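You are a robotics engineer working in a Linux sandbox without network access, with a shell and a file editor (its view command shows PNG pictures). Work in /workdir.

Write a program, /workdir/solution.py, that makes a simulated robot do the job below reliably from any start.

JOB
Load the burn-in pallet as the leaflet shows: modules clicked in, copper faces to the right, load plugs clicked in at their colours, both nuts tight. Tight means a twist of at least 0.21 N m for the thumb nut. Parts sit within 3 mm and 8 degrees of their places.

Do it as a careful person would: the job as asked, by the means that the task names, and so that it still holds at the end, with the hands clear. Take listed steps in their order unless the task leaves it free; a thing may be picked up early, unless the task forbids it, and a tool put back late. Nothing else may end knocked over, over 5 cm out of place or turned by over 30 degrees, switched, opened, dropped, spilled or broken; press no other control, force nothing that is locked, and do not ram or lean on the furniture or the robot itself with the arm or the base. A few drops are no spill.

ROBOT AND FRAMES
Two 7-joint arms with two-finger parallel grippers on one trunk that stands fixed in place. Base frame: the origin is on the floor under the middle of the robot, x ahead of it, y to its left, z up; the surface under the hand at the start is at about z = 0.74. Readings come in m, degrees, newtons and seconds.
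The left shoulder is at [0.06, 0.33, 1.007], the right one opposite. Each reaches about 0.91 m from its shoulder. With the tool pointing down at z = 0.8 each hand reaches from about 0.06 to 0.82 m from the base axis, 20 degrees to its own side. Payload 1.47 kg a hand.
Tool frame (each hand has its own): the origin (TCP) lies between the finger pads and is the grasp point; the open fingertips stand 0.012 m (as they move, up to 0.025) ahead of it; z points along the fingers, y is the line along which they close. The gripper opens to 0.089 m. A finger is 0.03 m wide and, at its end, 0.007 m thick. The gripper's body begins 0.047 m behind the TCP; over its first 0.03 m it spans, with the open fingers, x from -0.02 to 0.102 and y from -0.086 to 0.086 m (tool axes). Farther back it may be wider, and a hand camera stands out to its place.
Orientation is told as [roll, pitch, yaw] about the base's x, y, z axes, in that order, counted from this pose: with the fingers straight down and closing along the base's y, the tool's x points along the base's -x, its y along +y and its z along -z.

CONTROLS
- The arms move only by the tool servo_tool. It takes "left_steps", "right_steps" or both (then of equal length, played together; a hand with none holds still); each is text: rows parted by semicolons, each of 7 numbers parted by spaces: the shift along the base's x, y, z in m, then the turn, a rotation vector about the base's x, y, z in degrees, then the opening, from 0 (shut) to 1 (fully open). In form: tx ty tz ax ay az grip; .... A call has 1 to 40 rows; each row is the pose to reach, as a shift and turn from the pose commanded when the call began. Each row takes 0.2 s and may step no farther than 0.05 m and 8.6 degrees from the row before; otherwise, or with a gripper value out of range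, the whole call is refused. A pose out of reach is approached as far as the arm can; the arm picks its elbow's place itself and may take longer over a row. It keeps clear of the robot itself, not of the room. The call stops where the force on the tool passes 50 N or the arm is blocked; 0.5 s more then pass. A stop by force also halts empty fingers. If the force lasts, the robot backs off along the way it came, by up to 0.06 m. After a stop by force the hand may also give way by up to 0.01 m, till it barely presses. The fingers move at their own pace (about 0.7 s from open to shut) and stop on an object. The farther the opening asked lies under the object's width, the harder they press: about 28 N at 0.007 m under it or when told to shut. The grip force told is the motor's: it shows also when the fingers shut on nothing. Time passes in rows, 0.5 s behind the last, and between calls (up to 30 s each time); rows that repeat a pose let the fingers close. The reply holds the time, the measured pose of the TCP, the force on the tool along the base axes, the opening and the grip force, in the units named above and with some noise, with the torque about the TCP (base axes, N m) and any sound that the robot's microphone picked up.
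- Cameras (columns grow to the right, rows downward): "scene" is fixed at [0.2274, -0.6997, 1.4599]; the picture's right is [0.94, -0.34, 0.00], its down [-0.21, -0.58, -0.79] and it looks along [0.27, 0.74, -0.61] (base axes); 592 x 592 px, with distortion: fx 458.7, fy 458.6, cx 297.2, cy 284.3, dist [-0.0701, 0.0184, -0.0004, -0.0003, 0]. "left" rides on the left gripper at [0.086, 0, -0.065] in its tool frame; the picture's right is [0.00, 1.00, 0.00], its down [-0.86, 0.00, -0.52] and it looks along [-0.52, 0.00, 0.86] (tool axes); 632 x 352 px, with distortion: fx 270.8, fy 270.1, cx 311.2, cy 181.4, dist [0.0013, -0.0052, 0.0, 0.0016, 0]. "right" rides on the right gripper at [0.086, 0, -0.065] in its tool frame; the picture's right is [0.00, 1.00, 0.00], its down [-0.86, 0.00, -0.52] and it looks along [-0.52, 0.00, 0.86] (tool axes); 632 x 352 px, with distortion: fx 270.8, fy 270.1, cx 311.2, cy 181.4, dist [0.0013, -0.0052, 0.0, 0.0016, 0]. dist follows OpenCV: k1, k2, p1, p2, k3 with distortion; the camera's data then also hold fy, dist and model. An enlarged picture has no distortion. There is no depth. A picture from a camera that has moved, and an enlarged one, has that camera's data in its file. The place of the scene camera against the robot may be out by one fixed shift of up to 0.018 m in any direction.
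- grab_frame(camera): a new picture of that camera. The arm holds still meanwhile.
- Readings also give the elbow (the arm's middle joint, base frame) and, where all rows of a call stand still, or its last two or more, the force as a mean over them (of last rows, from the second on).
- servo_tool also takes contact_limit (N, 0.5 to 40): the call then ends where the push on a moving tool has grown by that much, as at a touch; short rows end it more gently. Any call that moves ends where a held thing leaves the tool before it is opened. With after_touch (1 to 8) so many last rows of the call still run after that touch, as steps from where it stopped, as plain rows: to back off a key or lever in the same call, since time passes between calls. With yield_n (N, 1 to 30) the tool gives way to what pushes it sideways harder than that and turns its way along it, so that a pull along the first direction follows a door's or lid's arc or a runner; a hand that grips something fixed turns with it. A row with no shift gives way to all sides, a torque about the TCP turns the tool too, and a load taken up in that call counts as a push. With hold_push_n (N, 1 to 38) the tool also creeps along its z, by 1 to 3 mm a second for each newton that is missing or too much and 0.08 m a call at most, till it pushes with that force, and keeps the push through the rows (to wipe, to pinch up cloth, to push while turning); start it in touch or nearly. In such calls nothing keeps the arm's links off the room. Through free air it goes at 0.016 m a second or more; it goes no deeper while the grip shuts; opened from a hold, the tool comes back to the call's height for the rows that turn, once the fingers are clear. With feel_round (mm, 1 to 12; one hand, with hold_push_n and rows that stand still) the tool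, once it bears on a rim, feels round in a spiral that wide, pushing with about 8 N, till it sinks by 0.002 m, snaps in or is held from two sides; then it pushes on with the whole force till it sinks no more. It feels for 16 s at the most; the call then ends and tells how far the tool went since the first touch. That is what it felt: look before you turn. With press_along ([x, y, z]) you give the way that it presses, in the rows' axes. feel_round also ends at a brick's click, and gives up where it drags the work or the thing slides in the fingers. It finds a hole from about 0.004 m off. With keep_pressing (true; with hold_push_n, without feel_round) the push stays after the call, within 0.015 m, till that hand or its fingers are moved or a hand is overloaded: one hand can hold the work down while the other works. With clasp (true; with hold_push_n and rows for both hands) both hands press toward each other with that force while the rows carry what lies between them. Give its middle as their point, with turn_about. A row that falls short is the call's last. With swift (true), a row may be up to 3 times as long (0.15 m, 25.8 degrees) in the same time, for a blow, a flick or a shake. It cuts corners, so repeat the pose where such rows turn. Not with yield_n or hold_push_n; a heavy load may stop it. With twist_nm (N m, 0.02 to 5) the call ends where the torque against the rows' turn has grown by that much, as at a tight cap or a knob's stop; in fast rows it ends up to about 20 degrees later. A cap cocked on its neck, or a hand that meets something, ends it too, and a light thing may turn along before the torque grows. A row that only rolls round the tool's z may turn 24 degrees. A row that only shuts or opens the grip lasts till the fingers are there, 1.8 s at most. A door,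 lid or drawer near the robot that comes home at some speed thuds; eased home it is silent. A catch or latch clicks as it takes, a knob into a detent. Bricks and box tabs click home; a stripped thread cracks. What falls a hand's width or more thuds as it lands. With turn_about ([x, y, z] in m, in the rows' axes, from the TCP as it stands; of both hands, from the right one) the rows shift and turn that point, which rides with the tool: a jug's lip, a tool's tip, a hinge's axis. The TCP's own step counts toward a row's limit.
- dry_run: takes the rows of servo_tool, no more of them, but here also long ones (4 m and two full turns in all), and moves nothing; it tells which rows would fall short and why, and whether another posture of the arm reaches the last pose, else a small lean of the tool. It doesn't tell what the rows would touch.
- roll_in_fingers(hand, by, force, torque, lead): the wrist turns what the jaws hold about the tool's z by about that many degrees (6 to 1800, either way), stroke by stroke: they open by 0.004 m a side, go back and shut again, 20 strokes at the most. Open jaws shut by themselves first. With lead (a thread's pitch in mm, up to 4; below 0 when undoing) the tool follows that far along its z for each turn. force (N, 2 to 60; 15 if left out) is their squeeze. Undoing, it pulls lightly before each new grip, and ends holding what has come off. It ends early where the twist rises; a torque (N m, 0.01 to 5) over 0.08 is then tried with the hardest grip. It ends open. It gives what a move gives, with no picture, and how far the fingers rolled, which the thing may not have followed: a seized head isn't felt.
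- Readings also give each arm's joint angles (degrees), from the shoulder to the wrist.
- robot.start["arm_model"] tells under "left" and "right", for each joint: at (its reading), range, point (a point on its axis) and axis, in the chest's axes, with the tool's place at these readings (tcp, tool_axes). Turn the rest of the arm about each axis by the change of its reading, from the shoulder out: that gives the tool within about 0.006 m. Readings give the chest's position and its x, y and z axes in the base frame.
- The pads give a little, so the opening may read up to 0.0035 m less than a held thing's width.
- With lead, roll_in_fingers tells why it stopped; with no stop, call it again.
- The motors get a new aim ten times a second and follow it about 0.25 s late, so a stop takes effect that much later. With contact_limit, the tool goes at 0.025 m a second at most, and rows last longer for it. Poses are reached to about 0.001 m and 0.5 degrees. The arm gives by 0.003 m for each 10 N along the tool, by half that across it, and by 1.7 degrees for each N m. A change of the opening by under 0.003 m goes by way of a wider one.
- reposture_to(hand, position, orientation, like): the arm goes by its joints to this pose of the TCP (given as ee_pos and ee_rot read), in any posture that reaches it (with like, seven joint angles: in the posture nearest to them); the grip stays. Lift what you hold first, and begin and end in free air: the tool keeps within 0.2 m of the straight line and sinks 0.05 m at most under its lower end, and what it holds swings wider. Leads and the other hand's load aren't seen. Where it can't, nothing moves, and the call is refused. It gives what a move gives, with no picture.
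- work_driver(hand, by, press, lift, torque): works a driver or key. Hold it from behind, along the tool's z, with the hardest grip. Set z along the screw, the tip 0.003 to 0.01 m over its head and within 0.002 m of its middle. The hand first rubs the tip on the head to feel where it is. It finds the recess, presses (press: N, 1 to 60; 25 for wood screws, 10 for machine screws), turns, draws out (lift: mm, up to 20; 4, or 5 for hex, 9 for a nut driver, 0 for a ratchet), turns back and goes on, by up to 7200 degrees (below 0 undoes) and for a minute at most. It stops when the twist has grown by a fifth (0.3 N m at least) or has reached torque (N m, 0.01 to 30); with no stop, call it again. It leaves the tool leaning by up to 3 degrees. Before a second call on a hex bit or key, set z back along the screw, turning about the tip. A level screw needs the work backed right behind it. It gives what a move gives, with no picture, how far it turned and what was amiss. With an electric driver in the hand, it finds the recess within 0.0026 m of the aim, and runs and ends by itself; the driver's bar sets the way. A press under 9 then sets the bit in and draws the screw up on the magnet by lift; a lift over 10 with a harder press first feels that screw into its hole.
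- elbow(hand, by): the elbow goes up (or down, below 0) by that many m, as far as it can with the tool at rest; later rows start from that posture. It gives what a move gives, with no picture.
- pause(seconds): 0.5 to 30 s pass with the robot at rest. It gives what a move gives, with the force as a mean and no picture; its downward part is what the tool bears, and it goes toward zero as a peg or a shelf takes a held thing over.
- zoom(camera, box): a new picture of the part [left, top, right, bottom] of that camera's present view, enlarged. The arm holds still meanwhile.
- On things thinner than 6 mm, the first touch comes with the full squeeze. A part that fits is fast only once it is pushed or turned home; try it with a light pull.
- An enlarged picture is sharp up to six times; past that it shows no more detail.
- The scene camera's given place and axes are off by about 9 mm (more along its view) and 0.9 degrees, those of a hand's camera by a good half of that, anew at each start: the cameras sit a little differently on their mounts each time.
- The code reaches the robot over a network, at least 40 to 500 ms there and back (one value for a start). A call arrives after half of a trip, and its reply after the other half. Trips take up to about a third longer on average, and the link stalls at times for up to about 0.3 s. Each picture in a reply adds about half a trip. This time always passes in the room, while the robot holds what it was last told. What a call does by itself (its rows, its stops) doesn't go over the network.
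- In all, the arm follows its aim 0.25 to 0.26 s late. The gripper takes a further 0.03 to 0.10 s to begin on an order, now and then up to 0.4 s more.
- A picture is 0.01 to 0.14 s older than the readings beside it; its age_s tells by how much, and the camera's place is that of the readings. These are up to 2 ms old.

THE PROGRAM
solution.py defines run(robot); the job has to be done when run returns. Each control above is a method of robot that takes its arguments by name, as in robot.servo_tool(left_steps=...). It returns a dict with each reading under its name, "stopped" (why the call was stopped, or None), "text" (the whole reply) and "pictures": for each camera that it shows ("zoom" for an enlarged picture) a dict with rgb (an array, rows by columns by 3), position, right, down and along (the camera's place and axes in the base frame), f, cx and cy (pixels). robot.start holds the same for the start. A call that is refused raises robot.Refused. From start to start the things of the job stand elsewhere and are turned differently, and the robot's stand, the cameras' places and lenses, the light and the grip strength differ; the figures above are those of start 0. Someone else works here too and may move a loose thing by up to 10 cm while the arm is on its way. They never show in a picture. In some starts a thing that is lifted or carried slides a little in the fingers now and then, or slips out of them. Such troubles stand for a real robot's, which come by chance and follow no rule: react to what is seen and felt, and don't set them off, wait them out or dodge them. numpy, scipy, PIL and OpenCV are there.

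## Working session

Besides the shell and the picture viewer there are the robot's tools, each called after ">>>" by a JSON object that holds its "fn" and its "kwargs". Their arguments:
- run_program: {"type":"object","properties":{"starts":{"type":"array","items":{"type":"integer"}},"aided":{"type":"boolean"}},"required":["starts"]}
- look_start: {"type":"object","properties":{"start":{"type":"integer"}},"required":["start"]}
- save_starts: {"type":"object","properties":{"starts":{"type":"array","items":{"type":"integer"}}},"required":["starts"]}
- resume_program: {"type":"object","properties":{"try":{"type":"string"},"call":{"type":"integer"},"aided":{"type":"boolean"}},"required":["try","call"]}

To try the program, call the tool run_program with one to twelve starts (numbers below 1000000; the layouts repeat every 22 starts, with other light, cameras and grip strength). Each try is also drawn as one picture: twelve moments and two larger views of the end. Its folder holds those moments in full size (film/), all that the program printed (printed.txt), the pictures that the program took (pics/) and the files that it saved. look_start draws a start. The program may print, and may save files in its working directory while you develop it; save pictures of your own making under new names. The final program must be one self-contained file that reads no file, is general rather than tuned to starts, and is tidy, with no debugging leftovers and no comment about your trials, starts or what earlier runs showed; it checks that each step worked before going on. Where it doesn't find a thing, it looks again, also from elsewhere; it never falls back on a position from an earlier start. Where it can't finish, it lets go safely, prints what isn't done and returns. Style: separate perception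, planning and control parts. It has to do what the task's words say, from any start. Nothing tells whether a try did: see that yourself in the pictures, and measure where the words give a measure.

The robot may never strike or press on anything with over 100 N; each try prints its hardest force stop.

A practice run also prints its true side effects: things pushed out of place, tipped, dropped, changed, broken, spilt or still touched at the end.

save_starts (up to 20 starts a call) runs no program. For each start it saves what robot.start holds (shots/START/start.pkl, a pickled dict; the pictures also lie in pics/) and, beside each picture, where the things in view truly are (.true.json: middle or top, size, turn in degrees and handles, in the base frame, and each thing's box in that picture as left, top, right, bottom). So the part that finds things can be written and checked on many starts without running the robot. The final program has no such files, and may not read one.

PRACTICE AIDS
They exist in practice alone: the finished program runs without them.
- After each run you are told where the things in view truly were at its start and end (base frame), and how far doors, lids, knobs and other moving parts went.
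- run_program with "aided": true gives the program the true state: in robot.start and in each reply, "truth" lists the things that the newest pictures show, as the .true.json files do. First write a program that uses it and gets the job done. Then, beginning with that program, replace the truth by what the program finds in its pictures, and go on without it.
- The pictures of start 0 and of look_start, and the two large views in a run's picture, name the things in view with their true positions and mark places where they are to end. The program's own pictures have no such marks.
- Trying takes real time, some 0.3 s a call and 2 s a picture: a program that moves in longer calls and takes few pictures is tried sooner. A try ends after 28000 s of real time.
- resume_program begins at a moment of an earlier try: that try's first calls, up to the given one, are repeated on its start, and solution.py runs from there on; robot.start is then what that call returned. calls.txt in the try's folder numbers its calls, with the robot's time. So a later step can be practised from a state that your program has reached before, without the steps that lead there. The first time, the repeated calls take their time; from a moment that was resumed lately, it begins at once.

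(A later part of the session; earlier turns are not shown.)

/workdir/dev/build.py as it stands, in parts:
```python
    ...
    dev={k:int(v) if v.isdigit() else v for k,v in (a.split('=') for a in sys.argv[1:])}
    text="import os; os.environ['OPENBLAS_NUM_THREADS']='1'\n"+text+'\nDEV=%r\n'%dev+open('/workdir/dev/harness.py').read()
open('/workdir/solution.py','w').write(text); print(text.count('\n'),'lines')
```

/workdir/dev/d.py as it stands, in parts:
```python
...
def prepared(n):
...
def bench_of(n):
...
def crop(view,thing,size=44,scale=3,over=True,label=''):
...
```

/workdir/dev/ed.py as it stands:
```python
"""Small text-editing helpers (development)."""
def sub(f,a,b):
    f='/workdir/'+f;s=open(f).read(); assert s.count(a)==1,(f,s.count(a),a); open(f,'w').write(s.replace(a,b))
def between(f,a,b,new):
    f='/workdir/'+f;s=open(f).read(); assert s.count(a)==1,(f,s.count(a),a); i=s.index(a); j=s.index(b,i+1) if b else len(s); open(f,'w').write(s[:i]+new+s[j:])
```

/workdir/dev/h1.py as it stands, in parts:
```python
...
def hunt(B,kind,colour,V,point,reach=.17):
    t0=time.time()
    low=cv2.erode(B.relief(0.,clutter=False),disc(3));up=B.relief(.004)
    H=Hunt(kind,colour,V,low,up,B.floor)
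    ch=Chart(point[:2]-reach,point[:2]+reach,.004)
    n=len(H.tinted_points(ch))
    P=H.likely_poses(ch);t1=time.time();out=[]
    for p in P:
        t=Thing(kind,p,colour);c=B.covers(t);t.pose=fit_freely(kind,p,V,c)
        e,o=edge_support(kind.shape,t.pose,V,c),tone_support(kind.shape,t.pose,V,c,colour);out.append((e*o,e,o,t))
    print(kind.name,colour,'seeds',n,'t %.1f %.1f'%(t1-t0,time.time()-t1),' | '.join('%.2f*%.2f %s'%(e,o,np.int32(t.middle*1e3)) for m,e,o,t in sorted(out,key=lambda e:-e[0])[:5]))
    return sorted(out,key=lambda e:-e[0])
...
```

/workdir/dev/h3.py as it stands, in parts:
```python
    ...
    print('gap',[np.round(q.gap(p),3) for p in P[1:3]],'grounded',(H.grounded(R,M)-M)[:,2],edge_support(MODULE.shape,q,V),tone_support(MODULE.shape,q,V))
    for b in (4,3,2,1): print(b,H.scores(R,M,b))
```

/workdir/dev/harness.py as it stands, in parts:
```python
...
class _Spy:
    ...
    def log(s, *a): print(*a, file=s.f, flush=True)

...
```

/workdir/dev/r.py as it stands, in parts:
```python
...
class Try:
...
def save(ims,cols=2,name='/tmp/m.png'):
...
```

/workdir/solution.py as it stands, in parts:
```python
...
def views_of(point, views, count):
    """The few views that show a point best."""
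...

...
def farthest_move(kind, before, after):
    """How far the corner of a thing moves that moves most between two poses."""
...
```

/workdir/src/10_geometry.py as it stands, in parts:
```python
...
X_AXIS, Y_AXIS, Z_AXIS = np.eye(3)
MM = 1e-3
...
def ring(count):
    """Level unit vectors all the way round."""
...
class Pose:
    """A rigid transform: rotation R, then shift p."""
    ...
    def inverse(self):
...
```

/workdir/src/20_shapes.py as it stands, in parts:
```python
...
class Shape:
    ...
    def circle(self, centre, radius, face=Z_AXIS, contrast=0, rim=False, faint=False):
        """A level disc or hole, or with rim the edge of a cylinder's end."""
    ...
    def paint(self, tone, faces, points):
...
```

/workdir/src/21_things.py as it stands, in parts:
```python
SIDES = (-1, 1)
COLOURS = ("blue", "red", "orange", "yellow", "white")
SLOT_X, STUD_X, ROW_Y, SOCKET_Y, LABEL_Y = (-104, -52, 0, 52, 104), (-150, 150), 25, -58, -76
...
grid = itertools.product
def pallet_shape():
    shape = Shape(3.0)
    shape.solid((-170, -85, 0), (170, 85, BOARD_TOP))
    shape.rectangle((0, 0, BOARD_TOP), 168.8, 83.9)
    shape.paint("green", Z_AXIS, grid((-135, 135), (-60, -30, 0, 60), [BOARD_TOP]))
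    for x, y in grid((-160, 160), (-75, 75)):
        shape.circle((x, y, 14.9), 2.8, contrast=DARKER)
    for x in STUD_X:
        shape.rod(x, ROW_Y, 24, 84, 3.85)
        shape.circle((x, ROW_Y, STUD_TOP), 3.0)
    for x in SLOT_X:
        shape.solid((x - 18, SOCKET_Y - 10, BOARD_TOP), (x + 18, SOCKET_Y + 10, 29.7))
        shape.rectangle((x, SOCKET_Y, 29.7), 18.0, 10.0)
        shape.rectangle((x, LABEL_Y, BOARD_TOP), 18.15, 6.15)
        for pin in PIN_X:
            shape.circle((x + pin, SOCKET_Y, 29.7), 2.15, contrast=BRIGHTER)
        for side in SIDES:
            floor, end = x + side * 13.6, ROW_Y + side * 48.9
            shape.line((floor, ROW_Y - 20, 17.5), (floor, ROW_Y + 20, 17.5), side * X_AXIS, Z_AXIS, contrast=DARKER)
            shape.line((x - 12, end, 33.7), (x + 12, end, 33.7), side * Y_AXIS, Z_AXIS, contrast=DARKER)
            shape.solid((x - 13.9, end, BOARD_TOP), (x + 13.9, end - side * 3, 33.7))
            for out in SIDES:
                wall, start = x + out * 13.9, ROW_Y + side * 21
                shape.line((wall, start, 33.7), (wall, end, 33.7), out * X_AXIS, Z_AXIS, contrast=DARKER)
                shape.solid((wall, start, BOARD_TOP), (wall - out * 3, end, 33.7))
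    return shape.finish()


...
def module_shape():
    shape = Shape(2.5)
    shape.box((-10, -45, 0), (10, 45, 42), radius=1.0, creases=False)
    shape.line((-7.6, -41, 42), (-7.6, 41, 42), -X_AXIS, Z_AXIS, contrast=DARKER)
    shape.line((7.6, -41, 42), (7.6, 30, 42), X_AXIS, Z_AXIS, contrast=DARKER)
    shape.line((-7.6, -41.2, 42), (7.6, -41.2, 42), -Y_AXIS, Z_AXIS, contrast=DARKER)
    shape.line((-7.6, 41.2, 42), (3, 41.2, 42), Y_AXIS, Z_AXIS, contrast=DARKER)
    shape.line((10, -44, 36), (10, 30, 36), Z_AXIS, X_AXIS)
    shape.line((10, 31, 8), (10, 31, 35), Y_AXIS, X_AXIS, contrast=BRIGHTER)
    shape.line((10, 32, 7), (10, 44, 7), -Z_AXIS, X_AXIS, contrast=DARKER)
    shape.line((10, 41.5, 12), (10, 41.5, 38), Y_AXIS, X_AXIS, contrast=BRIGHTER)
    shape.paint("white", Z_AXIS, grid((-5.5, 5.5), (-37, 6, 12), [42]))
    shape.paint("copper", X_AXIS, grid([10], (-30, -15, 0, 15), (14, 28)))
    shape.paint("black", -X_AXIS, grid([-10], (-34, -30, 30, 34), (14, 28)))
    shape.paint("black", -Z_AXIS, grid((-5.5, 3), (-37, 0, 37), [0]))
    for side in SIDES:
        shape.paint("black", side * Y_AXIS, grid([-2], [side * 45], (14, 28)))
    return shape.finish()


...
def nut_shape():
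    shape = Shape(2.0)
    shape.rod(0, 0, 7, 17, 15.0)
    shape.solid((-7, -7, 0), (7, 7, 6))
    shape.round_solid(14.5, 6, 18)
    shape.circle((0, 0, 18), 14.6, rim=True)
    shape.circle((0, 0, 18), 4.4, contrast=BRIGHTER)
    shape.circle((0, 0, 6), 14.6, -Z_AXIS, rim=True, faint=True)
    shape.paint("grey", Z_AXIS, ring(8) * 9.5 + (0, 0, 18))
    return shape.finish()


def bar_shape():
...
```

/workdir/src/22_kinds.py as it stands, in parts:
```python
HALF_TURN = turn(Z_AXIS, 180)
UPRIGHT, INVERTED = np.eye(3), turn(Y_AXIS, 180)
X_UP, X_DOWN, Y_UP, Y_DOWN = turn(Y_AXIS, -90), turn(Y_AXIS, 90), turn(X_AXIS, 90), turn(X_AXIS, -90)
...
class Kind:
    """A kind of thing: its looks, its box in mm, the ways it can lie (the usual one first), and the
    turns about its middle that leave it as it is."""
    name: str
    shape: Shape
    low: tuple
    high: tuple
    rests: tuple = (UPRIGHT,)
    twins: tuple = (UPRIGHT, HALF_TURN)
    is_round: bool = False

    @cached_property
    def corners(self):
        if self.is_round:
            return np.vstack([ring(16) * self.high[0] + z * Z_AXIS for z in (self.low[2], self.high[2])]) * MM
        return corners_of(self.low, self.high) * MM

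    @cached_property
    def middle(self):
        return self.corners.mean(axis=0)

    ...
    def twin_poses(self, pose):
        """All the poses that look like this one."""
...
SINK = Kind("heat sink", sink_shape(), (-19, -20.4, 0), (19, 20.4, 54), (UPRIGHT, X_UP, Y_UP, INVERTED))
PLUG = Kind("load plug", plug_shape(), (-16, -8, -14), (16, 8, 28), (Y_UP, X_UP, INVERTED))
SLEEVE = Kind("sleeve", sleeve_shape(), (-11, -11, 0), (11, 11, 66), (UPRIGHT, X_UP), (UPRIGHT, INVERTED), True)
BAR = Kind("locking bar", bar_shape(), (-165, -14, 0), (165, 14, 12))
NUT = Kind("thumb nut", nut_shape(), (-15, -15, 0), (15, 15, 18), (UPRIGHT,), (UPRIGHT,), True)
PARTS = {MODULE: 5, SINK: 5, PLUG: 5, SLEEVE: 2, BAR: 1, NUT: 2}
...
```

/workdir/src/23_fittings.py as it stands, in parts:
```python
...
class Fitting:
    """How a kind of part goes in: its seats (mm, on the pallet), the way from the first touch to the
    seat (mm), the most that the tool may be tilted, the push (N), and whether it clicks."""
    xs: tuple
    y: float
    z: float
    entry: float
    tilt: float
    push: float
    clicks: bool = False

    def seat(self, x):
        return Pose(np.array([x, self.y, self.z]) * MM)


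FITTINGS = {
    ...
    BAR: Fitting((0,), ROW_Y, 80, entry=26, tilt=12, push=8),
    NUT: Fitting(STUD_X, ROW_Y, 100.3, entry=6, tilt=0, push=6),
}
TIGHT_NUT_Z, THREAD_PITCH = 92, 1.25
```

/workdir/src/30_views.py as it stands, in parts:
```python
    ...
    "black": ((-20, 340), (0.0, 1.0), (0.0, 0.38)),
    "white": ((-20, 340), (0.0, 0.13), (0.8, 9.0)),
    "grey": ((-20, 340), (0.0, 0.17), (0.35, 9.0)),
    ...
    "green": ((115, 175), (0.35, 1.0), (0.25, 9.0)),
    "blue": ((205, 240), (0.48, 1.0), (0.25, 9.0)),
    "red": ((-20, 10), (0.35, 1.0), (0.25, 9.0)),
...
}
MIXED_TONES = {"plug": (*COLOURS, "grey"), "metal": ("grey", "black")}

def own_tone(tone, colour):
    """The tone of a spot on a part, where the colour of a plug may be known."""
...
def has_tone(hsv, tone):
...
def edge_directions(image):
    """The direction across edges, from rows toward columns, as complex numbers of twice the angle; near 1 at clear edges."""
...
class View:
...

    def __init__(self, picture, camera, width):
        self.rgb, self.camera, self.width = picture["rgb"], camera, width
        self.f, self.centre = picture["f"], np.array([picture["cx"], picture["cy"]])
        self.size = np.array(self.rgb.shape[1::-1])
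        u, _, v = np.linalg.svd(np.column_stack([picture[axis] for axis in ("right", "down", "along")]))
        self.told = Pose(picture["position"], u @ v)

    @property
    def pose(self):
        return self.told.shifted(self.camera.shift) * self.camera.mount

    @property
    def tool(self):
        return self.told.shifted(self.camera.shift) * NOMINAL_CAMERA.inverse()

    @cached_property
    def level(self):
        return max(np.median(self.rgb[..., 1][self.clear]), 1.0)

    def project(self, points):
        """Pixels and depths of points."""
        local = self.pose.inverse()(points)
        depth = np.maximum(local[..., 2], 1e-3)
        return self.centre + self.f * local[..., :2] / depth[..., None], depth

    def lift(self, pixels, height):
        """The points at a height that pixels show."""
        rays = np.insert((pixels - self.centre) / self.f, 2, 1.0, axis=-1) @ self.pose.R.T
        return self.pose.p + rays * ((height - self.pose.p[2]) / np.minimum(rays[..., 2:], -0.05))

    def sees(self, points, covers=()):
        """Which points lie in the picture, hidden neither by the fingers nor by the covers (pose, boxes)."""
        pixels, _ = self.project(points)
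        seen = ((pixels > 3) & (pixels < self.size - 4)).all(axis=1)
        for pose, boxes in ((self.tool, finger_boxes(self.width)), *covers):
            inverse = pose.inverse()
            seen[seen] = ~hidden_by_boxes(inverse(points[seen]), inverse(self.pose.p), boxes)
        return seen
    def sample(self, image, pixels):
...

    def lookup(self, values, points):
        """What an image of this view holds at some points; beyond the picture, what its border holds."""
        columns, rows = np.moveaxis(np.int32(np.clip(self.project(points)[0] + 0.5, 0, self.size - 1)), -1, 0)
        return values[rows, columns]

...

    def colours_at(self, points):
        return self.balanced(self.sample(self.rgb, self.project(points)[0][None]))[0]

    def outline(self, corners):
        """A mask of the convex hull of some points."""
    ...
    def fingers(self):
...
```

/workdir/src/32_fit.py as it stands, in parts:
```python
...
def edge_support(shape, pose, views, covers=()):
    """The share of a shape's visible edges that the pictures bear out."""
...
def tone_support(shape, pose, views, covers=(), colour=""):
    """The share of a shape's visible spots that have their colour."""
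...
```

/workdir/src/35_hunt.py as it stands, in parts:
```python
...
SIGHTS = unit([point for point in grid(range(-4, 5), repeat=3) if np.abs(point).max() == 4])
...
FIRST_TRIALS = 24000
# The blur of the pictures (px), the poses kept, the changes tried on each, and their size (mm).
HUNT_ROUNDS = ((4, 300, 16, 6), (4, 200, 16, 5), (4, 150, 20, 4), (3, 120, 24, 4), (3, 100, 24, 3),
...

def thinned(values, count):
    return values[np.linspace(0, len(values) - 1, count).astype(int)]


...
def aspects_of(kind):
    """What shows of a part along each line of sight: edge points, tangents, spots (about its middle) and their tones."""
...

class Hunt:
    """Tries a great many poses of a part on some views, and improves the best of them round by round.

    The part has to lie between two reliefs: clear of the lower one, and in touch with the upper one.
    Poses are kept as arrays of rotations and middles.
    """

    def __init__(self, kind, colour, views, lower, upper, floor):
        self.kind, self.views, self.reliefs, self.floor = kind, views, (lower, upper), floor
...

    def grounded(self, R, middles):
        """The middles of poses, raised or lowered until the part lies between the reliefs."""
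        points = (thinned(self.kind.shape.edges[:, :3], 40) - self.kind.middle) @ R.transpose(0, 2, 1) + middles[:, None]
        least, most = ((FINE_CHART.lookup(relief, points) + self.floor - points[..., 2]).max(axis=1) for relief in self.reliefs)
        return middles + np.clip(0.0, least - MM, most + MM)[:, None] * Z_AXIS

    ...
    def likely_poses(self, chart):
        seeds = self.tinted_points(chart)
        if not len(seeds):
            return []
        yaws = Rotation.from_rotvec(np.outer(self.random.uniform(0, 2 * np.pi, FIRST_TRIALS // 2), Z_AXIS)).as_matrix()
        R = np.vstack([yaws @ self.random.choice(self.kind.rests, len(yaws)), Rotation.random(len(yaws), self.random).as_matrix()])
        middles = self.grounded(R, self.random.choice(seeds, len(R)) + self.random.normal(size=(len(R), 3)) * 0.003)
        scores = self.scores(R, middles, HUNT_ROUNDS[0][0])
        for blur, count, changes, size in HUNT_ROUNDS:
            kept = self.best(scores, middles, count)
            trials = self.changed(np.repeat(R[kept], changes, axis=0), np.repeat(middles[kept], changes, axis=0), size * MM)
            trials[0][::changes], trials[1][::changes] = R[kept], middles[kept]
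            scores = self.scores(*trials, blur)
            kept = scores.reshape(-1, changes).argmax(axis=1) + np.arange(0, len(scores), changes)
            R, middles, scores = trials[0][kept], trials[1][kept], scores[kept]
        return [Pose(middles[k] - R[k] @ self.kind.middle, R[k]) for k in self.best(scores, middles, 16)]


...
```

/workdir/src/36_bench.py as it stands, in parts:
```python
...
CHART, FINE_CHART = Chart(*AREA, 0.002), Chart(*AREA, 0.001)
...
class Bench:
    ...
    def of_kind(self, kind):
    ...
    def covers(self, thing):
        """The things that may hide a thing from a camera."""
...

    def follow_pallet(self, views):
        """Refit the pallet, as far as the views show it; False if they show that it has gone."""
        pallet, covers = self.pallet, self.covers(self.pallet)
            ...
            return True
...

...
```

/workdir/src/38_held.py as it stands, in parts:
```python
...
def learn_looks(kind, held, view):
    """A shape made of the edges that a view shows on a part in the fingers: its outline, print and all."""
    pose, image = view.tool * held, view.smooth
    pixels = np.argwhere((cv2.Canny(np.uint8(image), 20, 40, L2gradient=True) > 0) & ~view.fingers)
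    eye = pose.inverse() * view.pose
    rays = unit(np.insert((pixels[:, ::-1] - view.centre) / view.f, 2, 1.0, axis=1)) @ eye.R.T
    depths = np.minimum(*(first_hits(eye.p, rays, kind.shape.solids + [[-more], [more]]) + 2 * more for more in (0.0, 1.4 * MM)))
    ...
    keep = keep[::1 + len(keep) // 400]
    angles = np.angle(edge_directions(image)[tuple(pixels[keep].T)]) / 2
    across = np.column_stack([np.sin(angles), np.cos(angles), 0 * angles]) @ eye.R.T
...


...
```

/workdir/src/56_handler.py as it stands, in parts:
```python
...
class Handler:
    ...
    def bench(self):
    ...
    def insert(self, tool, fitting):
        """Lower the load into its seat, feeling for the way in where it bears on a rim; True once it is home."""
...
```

```bash
cd /workdir && python3 - <<'E'
import sys; sys.path.insert(0,'/workdir/dev')
from ed import *
sub('src/21_things.py','shape.paint("white", Z_AXIS, grid((-5.5, 5.5), (-37, 6, 12), [42]))','shape.paint("grey", Z_AXIS, grid((-5.5, 5.5), (-37, 6, 12), [42]))')
between('src/35_hunt.py','# The blur of the pictures','def thinned','''EDGE_BINS = 16
# How far from its place an edge still counts (px), the poses kept, the changes tried on each, and their size (mm).
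HUNT_ROUNDS = ((9, 400, 16, 6), (9, 300, 16, 5), (8, 200, 20, 4), (7, 160, 24, 4), (6, 140, 24, 3), (5, 120, 24, 3),
               (4, 80, 32, 2.5), (4, 60, 32, 2), (3, 50, 40, 1.5), (3, 40, 40, 1), (2, 32, 40, 1), (2, 32, 40, 0.6))


''')
between('src/35_hunt.py','class Hunt:','    def grounded','''def distances_to(masks, shown):
    """For each pixel the distance to each of some masks; not a number where the view shows nothing."""
    distances = np.dstack([cv2.distanceTransform(np.uint8(~(mask & shown)), cv2.DIST_L2, 3) for mask in masks])
    return np.where(shown[..., None], distances, np.nan)


class Hunt:
    """Tries a great many poses of a part on some views, and improves the best of them round by round.

    The part has to lie between two reliefs: clear of the lower one, and in touch with the upper one.
    Poses are kept as arrays of rotations and middles.
    """

    def __init__(self, kind, colour, views, lower, upper, floor):
        self.kind, self.views, self.reliefs, self.floor = kind, views, (lower, upper), floor
        self.random, self.to_tones, self.to_edges = np.random.default_rng(0), [], []
        bins = np.exp(2j * np.pi * np.arange(EDGE_BINS) / EDGE_BINS)
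        for view in views:
            shown, hsv = np.pad(~view.fingers[2:-2, 2:-2], 2), view.hsv
            self.to_tones.append(distances_to([has_tone(hsv, own_tone(tone, colour)) for tone in np.unique(kind.shape.tones)], shown))
            edges, directions = view.edge_pixels, edge_directions(view.smooth)
            self.to_edges.append(distances_to([edges & (np.abs(np.angle(directions / way)) < 0.6) for way in bins], shown))

    def tinted_points(self, chart):
        """Points over a chart, clear of the known things, that have the part's colours from all sides."""
        places = chart.points().reshape(-1, 2)
        points = np.vstack([np.insert(places, 2, self.floor + height, axis=1) for height in np.arange(0.005, 0.13, 0.006)])
        lower, upper = (FINE_CHART.lookup(relief, points) + self.floor for relief in self.reliefs)
        points = points[(points[:, 2] > lower + 0.002) & (points[:, 2] < upper + 0.05)]
        distances = np.array([view.lookup(to_tones.min(axis=2), points) for view, to_tones in zip(self.views, self.to_tones)])
        return points[(distances < 1).sum(axis=0) - 2 * (distances >= 1).sum(axis=0) >= 2]

    def scores(self, R, middles, reach):
        """How near the edges and colours of each pose lie to those of the views."""
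        total, turned = 0.0, R.transpose(0, 2, 1)
        for view, to_edges, to_tones in zip(self.views, self.to_edges, self.to_tones):
            sights = (np.einsum("kij,ki->kj", R, view.pose.p - middles) @ SIGHTS.T).argmax(axis=1)
            points, tangents, spots, tones = (column[sights] for column in aspects_of(self.kind))
            points, spots = points @ turned + middles[:, None], spots @ turned + middles[:, None]
            bins = np.int32(np.round(np.angle(view.across(points, tangents @ turned)) / np.pi * EDGE_BINS)) % EDGE_BINS
            for distances in (to_edges[(*view.cells(points), bins)], to_tones[(*view.cells(spots), tones)]):
                total += np.nan_to_num(np.maximum(1 - distances / reach, 0), nan=0.5).mean(axis=1)
        return total

''')
sub('src/35_hunt.py','for blur, count, changes, size in HUNT_ROUNDS','for reach, count, changes, size in HUNT_ROUNDS')
sub('src/35_hunt.py','self.scores(*trials, blur)','self.scores(*trials, reach)')
between('src/30_views.py','    def lookup(self, values, points):\n        """What an image','    def colours_at','''    @property
    def edge_pixels(self):
        return cv2.Canny(np.uint8(self.smooth), 20, 40, L2gradient=True) > 0

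    def cells(self, points):
        """The rows and columns where points show; beyond the picture, those of its border."""
        columns, rows = np.moveaxis(np.int32(np.clip(self.project(points)[0] + 0.5, 0, self.size - 1)), -1, 0)
        return rows, columns

    def lookup(self, values, points):
        return values[self.cells(points)]

    def across(self, points, tangents):
        """The direction across edges through some points, from rows toward columns, as complex numbers."""
        normals = np.cross(tangents, points - self.pose.p) @ self.pose.R[:, :2]
        return normals[..., 1] + 1j * normals[..., 0] + 1e-9

    def edge_agreement(self, directions, points, tangents):
        """How well an image of edge directions agrees with edges through some points, from -1 to 1."""
        across = self.across(points, tangents)
        return (self.lookup(directions, points) * across.conj() / across).real

''')
sub('src/38_held.py','''    pose, image = view.tool * held, view.smooth
    pixels = np.argwhere((cv2.Canny(np.uint8(image), 20, 40, L2gradient=True) > 0) & ~view.fingers)
    eye = pose.inverse() * view.pose
''','''    pixels = np.argwhere(view.edge_pixels & ~view.fingers)
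    eye = (view.tool * held).inverse() * view.pose
''')
sub('src/38_held.py','edge_directions(image)[tuple','edge_directions(view.smooth)[tuple')
E
cd dev; sed -i 's/for b in (4,3,2,1)/for b in (9,6,4,2)/' h3.py; python3 h3.py
```

```text
power module  seeds 7164 t 6.1 1.0 0.76*1.00 [490 293 756] | 0.76*1.00 [490 293 756] | 0.76*1.00 [490 293 756] | 0.76*1.00 [490 293 756] | 0.50*0.74 [574 159 833]
gap [array([0.   , 0.648]), array([0.   , 0.651])] grounded [0.     0.     0.     0.     0.     0.0002] 0.7443968722074582 1.0
9 [5.5301 5.543  5.543  5.543  5.543  4.3616]
6 [5.4534 5.4728 5.4728 5.4728 5.4728 3.9903]
4 [5.3385 5.3676 5.3676 5.3676 5.3676 3.6635]
2 [5.0139 5.0639 5.0639 5.0639 5.0639 3.2381]
power module  seeds 7816 t 4.7 1.0 0.83*1.00 [490 293 756] | 0.83*1.00 [490 293 756] | 0.83*1.00 [490 293 756] | 0.83*1.00 [490 293 756] | 0.57*0.93 [437 262 760]
gap [array([0.001, 0.743]), array([0.001, 0.718])] grounded [0.     0.     0.     0.     0.     0.0005] 0.7909248300248141 1.0
9 [5.8098 5.8224 5.8224 5.8224 5.8224 4.9635]
6 [5.7147 5.7336 5.7336 5.7336 5.7336 4.7474]
4 [5.572  5.6004 5.6004 5.6004 5.6004 4.5223]
2 [5.1762 5.241  5.241  5.241  5.241  4.1546]
```

```bash
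cd /workdir/dev; cat > h4.py <<'E'
from h1 import *
import re,random,io,contextlib
random.seed(int(sys.argv[2]))
T=Try(sys.argv[1]);log=open(T.dir+'/log.txt').read().split('\n')
trip=[]
for i,l in enumerate(log):
    if l.startswith('> refresh'):
        pt=np.array(re.findall(r'-?[\d.]+',l),float)*1e-3;ks=[]
        for m in log[i+1:i+30]:
            if 'zoom' in m: ks.append(int(m.split()[0][1:]))
            if 'follow_pallet' in m: break
        if len(ks)==3 and all(np.linalg.norm(pt[:2]-p[:2])>.08 for p,_ in trip): trip.append((pt,ks))
print(len(trip))
ims=[]
for pt,ks in trip[:9]:
    V=[T.view(k) for k in ks];B=T.bench(ks[0])
    near=[t for t in B.things if t.kind in PARTS and t.holder is None and np.abs(t.middle-pt)[:2].max()<.13 and len(views_of(t.middle,V,3))>1]
    for t in random.sample(near,min(2,len(near))):
        B.things.remove(t)
        with contextlib.redirect_stdout(io.StringIO()): out=hunt(B,t.kind,t.colour,V,pt)
        B.things.append(t)
        own=edge_support(t.kind.shape,t.pose,V,B.covers(t))*tone_support(t.kind.shape,t.pose,V,B.covers(t),t.colour)
        if not out: print(ks,t,'none');continue
        m,e,o,f=out[0];g=min(farthest_move(t.kind,f.pose,p) for p in t.kind.twin_poses(t.pose))
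        print(ks,t,'own %.2f found %.2f*%.2f off %.1f'%(own,e,o,g*1e3),'<<<<' if g>.004 else '',flush=True)
        if g>.004: ims+=[crop(v,f,size=50,scale=2,label='%s %.2f'%(t,m)) for v in V]
    kind=random.choice(list(PARTS));colour=random.choice(COLOURS) if kind is PLUG else ''
    with contextlib.redirect_stdout(io.StringIO()): out=hunt(B,kind,colour,V,pt)
    if out:
        m,e,o,f=out[0];print('   false',f,'%.2f*%.2f'%(e,o),f.middle,flush=True)
        if m>.5: ims+=[crop(v,f,size=50,scale=2,label='F %s %.2f'%(f,m)) for v in V]
if ims: save(ims,9,'/tmp/m%s.png'%sys.argv[2])
E
(python3 h4.py 017_start4 1 > /tmp/a.txt 2>&1 &  python3 h4.py 017_start0 2 > /tmp/b.txt 2>&1; wait); cat /tmp/a.txt /tmp/b.txt
```

```text
10
[71, 74, 81] sleeve own 0.94 found 0.97*1.00 off 1.5 
[71, 74, 81] power module own 0.80 found 0.83*1.00 off 1.0 
   false blue load plug 0.52*1.00 [0.7236 0.1864 0.7713]
[136, 139, 145] heat sink own 0.41 found 0.89*0.60 off 0.9 
[136, 139, 145] power module own 0.80 found 0.82*1.00 off 0.7 
   false sleeve 0.96*1.00 [0.5806 0.3123 0.7729]
Traceback (most recent call last):
  File "/workdir/dev/h4.py", line 28, in <module>
    with contextlib.redirect_stdout(io.StringIO()): out=hunt(B,kind,colour,V,pt)
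                                                        ~~~~^^^^^^^^^^^^^^^^^^^^
  File "/workdir/dev/h1.py", line 8, in hunt
    P=H.likely_poses(ch);t1=time.time();out=[]
  File "/workdir/src/35_hunt.py", line 108, in likely_poses
    scores = self.scores(R, middles, HUNT_ROUNDS[0][0])
  File "/workdir/src/35_hunt.py", line 69, in scores
    points, tangents, spots, tones = (column[sights] for column in aspects_of(self.kind))
                                                                   ~~~~~~~~~~^^^^^^^^^^^
  File "/workdir/src/35_hunt.py", line 27, in aspects_of
    aspects.append((thinned(points[~faint] - kind.middle, 40), thinned(tangents[~faint], 40), thinned(spots - kind.middle, 12),
                    ~~~~~~~^^^^^^^^^^^^^^^^^^^^^^^^^^^^^^^^^^
  File "/workdir/src/35_hunt.py", line 15, in thinned
    return values[np.linspace(0, len(values) - 1, count).astype(int)]
           ~~~~~~^^^^^^^^^^^^^^^^^^^^^^^^^^^^^^^^^^^^^^^^^^^^^^^^^^^^
IndexError: index 0 is out of bounds for axis 0 with size 0
4
[344, 347, 350] sleeve own 0.10 found 0.42*0.77 off 72.7 <<<<
   false power module 0.39*1.00 [ 0.6782 -0.4838  0.7628]
   false power module 0.50*1.00 [ 0.6205 -0.7309  0.7601]
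   false red load plug 0.39*1.00 [ 0.6724 -0.5542  0.7612]
Traceback (most recent call last):
  File "/workdir/dev/h4.py", line 28, in <module>
    with contextlib.redirect_stdout(io.StringIO()): out=hunt(B,kind,colour,V,pt)
                                                        ~~~~^^^^^^^^^^^^^^^^^^^^
  File "/workdir/dev/h1.py", line 8, in hunt
    P=H.likely_poses(ch);t1=time.time();out=[]
  File "/workdir/src/35_hunt.py", line 108, in likely_poses
    scores = self.scores(R, middles, HUNT_ROUNDS[0][0])
  File "/workdir/src/35_hunt.py", line 69, in scores
    points, tangents, spots, tones = (column[sights] for column in aspects_of(self.kind))
                                                                   ~~~~~~~~~~^^^^^^^^^^^
  File "/workdir/src/35_hunt.py", line 27, in aspects_of
    aspects.append((thinned(points[~faint] - kind.middle, 40), thinned(tangents[~faint], 40), thinned(spots - kind.middle, 12),
                    ~~~~~~~^^^^^^^^^^^^^^^^^^^^^^^^^^^^^^^^^^
  File "/workdir/src/35_hunt.py", line 15, in thinned
    return values[np.linspace(0, len(values) - 1, count).astype(int)]
           ~~~~~~^^^^^^^^^^^^^^^^^^^^^^^^^^^^^^^^^^^^^^^^^^^^^^^^^^^^
IndexError: index 0 is out of bounds for axis 0 with size 0
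```

```bash
cd /workdir && python3 - <<'E'
import sys; sys.path.insert(0,'/workdir/dev')
from ed import *
sub('src/21_things.py','''    shape.circle((0, 0, 6), 14.6, -Z_AXIS, rim=True, faint=True)
''','''    shape.circle((0, 0, 6), 14.6, -Z_AXIS)
    shape.circle((0, 0, 0), 4.4, -Z_AXIS)
    shape.paint("metal", -Z_AXIS, ring(8) * 12.5 + (0, 0, 6))
''')
sub('src/30_views.py','''    "white": ((-20''','''    "dull": ((-20, 340), (0.0, 0.45), (0.0, 0.75)),
    "white": ((-20''')
sub('src/30_views.py','"metal": ("grey", "black")','"metal": ("grey", "black", "dull")')
sub('src/35_hunt.py','''        points = (thinned(self.kind.shape.edges[:, :3], 40) - self.kind.middle) @ R.transpose(0, 2, 1) + middles[:, None]
''','''        outline = thinned(self.kind.shape.edges[:, :3], 40) - self.kind.middle
        points = np.vstack([outline, outline[::4] / 3]) @ R.transpose(0, 2, 1) + middles[:, None]
''')
E
cd dev; cat > h5.py <<'E'
from r import *
for n in range(0,20):
    V,T,cams,P=prepared(n);S=V[:6]+V[10:16];B=bench_of(n)
    print(n,' '.join('%.2f*%.2f'%(edge_support(t.kind.shape,t.pose,views_of(t.middle,S,4),B.covers(t)),tone_support(t.kind.shape,t.pose,views_of(t.middle,S,4),B.covers(t),t.colour)) for k in (SINK,NUT,PLUG) for t in B.of_kind(k)))
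E
python3 h5.py
```

```text
0 0.84*1.00 0.83*1.00 0.83*0.95 0.83*0.98 0.81*0.95 0.79*1.00 0.86*1.00 0.72*1.00 0.64*0.96 0.63*1.00 0.52*0.51 0.78*1.00
1 0.77*1.00 0.76*1.00 0.74*1.00 0.72*1.00 0.71*1.00 0.86*1.00 0.74*1.00 0.76*1.00 0.60*1.00 0.70*0.95 0.77*0.88 0.72*0.74
2 0.91*1.00 0.92*1.00 0.90*1.00 0.90*0.82 0.87*0.90 0.85*1.00 0.81*1.00 0.70*1.00 0.70*1.00 0.66*1.00 0.84*1.00 0.85*0.98
3 0.87*1.00 0.84*0.93 0.81*0.89 0.80*0.94 0.72*0.89 0.82*1.00 0.74*1.00 0.76*1.00 0.72*1.00 0.73*0.96 0.64*0.96 0.77*1.00
4 0.92*0.91 0.90*1.00 0.89*0.94 0.86*0.93 0.83*0.95 0.79*1.00 0.78*1.00 0.68*1.00 0.68*1.00 0.78*1.00
5 0.90*1.00 0.88*0.91 0.90*0.95 0.84*1.00 0.85*1.00 0.83*1.00 0.79*1.00 0.71*1.00 0.67*1.00 0.68*1.00 0.56*1.00 0.57*1.00
6 0.82*0.93 0.79*1.00 0.78*0.94 0.75*1.00 0.71*1.00 0.74*1.00 0.59*1.00 0.77*1.00 0.78*1.00 0.71*0.93 0.65*1.00 0.81*0.74
7 0.80*1.00 0.78*1.00 0.76*0.90 0.65*1.00 0.62*0.90 0.84*1.00 0.81*1.00 0.76*1.00 0.74*1.00 0.65*1.00 0.85*1.00 0.84*0.90
8 0.83*0.92 0.84*1.00 0.83*0.94 0.83*0.97 0.82*0.90 0.83*1.00 0.76*1.00 0.81*1.00 0.71*1.00 0.71*1.00 0.68*1.00 0.62*1.00
9 0.87*0.93 0.87*1.00 0.88*1.00 0.85*1.00 0.82*0.90 0.88*1.00 0.76*1.00 0.77*1.00 0.66*1.00 0.69*1.00 0.81*1.00 0.68*1.00
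10 0.85*0.80 0.84*0.87 0.82*0.87 0.80*0.97 0.78*1.00 0.84*1.00 0.80*1.00 0.75*1.00 0.73*1.00 0.84*0.97 0.65*1.00 0.85*0.74
11 0.92*0.97 0.91*0.93 0.90*1.00 0.89*1.00 0.86*0.87 0.82*1.00 0.77*1.00 0.66*1.00 0.68*1.00 0.65*1.00 0.66*1.00 0.72*0.89
12 0.84*0.90 0.84*1.00 0.81*0.91 0.80*1.00 0.79*1.00 0.85*1.00 0.74*1.00 0.73*1.00 0.73*1.00 0.71*0.95 0.80*1.00 0.64*1.00
13 0.84*0.94 0.85*0.93 0.84*0.96 0.82*1.00 0.86*1.00 0.77*1.00 0.72*1.00 0.71*1.00 0.71*1.00 0.84*0.95 0.59*1.00
14 0.89*0.91 0.88*0.94 0.84*1.00 0.84*0.86 0.82*1.00 0.84*1.00 0.70*1.00 0.80*1.00 0.74*1.00 0.87*0.95 0.66*1.00 0.86*0.70
15 0.78*1.00 0.73*1.00 0.71*0.97 0.74*0.91 0.66*0.93 0.79*1.00 0.85*1.00 0.67*0.96 0.72*1.00 0.71*1.00 0.58*1.00 0.60*1.00
16 0.81*0.93 0.81*0.82 0.80*0.94 0.77*1.00 0.77*1.00 0.80*1.00 0.77*1.00 0.67*1.00 0.63*1.00 0.62*1.00 0.83*1.00 0.78*0.74
17 0.90*0.97 0.90*1.00 0.90*0.94 0.86*0.86 0.83*0.91 0.82*1.00 0.81*1.00 0.71*1.00 0.76*1.00 0.71*1.00 0.66*1.00 0.64*1.00
18 0.89*0.97 0.91*0.94 0.87*0.85 0.87*1.00 0.86*1.00 0.85*1.00 0.78*1.00 0.77*1.00 0.74*1.00 0.72*1.00 0.63*1.00 0.84*1.00
19 0.84*0.72 0.83*0.92 0.82*0.95 0.81*0.94 0.77*1.00 0.84*1.00 0.76*1.00 0.75*1.00 0.77*0.94 0.61*1.00 0.60*1.00 0.80*1.00
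```

```bash
cd /workdir/dev; cat > h6.py <<'E'
from r import *
ims=[]
for n,i in ((0,3),(1,4),(15,3),(5,3)):
    V,T,cams,P=prepared(n);S=V[:6]+V[10:16];B=bench_of(n);t=B.of_kind(PLUG)[i];print(t,t.middle)
    vs=views_of(t.middle,S,4)
    r=[crop(v,t,size=36,scale=4,label='%s %.2f %.2f'%(t.colour,edge_support(t.kind.shape,t.pose,[v],B.covers(t)),tone_support(t.kind.shape,t.pose,[v],B.covers(t),t.colour))) for v in vs];ims+=r+[r[0]*0]*(4-len(r))
save(ims,4)
E
python3 h6.py
```

```text
orange load plug [ 0.8763 -0.1423  0.7478]
blue load plug [ 0.6806 -0.2964  0.7677]
yellow load plug [ 0.7809 -0.2781  0.7476]
yellow load plug [ 0.6555 -0.3507  0.7474]
```

View /tmp/m.png

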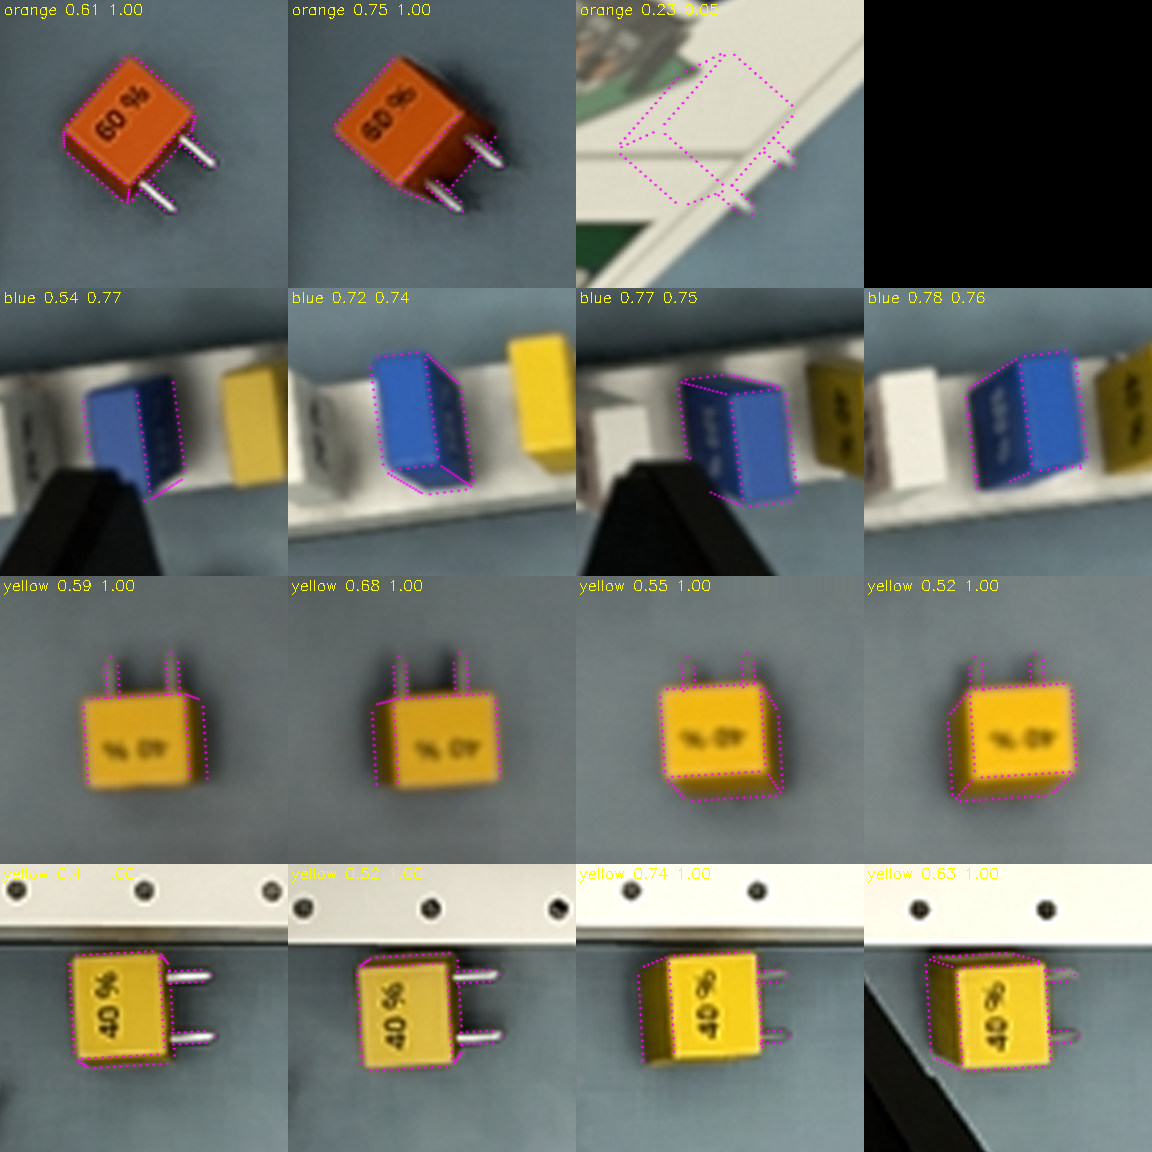

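```bash
cd /workdir && python3 - <<'E'
import sys; sys.path.insert(0,'/workdir/dev')
from ed import *
between('src/30_views.py','    "blue": ((205','}\nMIXED','''    "blue": ((205, 240), (0.48, 1.0), (0.15, 9.0)),
    "red": ((-20, 10), (0.35, 1.0), (0.18, 9.0)),
    "orange": ((10, 35), (0.4, 1.0), (0.22, 9.0)),
    "yellow": ((35, 70), (0.4, 1.0), (0.22, 9.0)),
''')
# kinds
sub('src/22_kinds.py','''    """A kind of thing: its looks, its box in mm, the ways it can lie (the usual one first), and the
    turns about its middle that leave it as it is."""''','''    """A kind of thing: its looks, its box in mm, the ways it can lie (the usual one first), the turns
    about its middle that leave it as it is, and the likeness from which it counts as found."""''')
sub('src/22_kinds.py','''    is_round: bool = False

''','''    is_round: bool = False
    sure: float = 0.5

''')
sub('src/22_kinds.py','(UPRIGHT, INVERTED), True)\nBAR','(UPRIGHT, INVERTED), True, 0.68)\nBAR')
sub('src/22_kinds.py','(15, 15, 18), (UPRIGHT,), (UPRIGHT,), True)','(15, 15, 18), (UPRIGHT, INVERTED, X_UP), (UPRIGHT,), True)')
sub('src/22_kinds.py','BAR = Kind("locking bar", bar_shape(), (-165, -14, 0), (165, 14, 12))','BAR = Kind("locking bar", bar_shape(), (-165, -14, 0), (165, 14, 12), (UPRIGHT, Y_UP), (UPRIGHT, HALF_TURN, INVERTED, INVERTED @ HALF_TURN))')
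sub('src/22_kinds.py','''seat (mm), the most that the tool may be tilted, the push (N), and whether it clicks."""''','''seat (mm), the most that the tool may be tilted, the push (N), whether it clicks, and how far it is
    then screwed down (mm)."""''')
sub('src/22_kinds.py','''    clicks: bool = False

    def seat(self, x):
        return Pose(np.array([x, self.y, self.z]) * MM)
''','''    clicks: bool = False
    thread: float = 0.0

    def seat(self, x):
        return Pose(np.array([x, self.y, self.z]) * MM)
''')
sub('src/22_kinds.py','entry=6, tilt=0, push=6),\n}\nTIGHT_NUT_Z, THREAD_PITCH = 92, 1.25','entry=6, tilt=0, push=6, thread=8.3),\n}\nTHREAD_PITCH = 1.25')
sub('src/21_things.py','''        for x in STUD_X:
            shape.circle((x, 0, z), 4.5, face)
''','''        for x in STUD_X:
            shape.circle((x, 0, z), 4.5, face)
    for side in SIDES:
        shape.paint("blue", side * Y_AXIS, grid(np.linspace(-135, 135, 4), [side * 14], [6]))
''')
E
grep -n "tilt\b" /dev/null; grep -n "FITTINGS = " -B22 src/22_kinds.py | head -5; ls src; cat src/23_fittings.py | head -5
```

```text
00_header.py
10_geometry.py
20_shapes.py
21_things.py
22_kinds.py
23_fittings.py
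30_views.py
32_fit.py
34_detect.py
35_hunt.py
36_bench.py
38_held.py
40_kinematics.py
42_grasps.py
44_plans.py
46_routes.py
50_arm.py
52_mover.py
54_scout.py
56_handler.py
58_job.py


@dataclass(frozen=True)
class Fitting:
    """How a kind of part goes in: its seats (mm, on the pallet), the way from the first touch to theTraceback (most recent call last):
  File "<stdin>", line 21, in <module>
  File "/workdir/dev/ed.py", line 3, in sub
    f='/workdir/'+f;s=open(f).read(); assert s.count(a)==1,(f,s.count(a),a); open(f,'w').write(s.replace(a,b))
                                             ^^^^^^^^^^^^^
AssertionError: ('/workdir/src/22_kinds.py', 0, 'seat (mm), the most that the tool may be tilted, the push (N), and whether it clicks."""')
```

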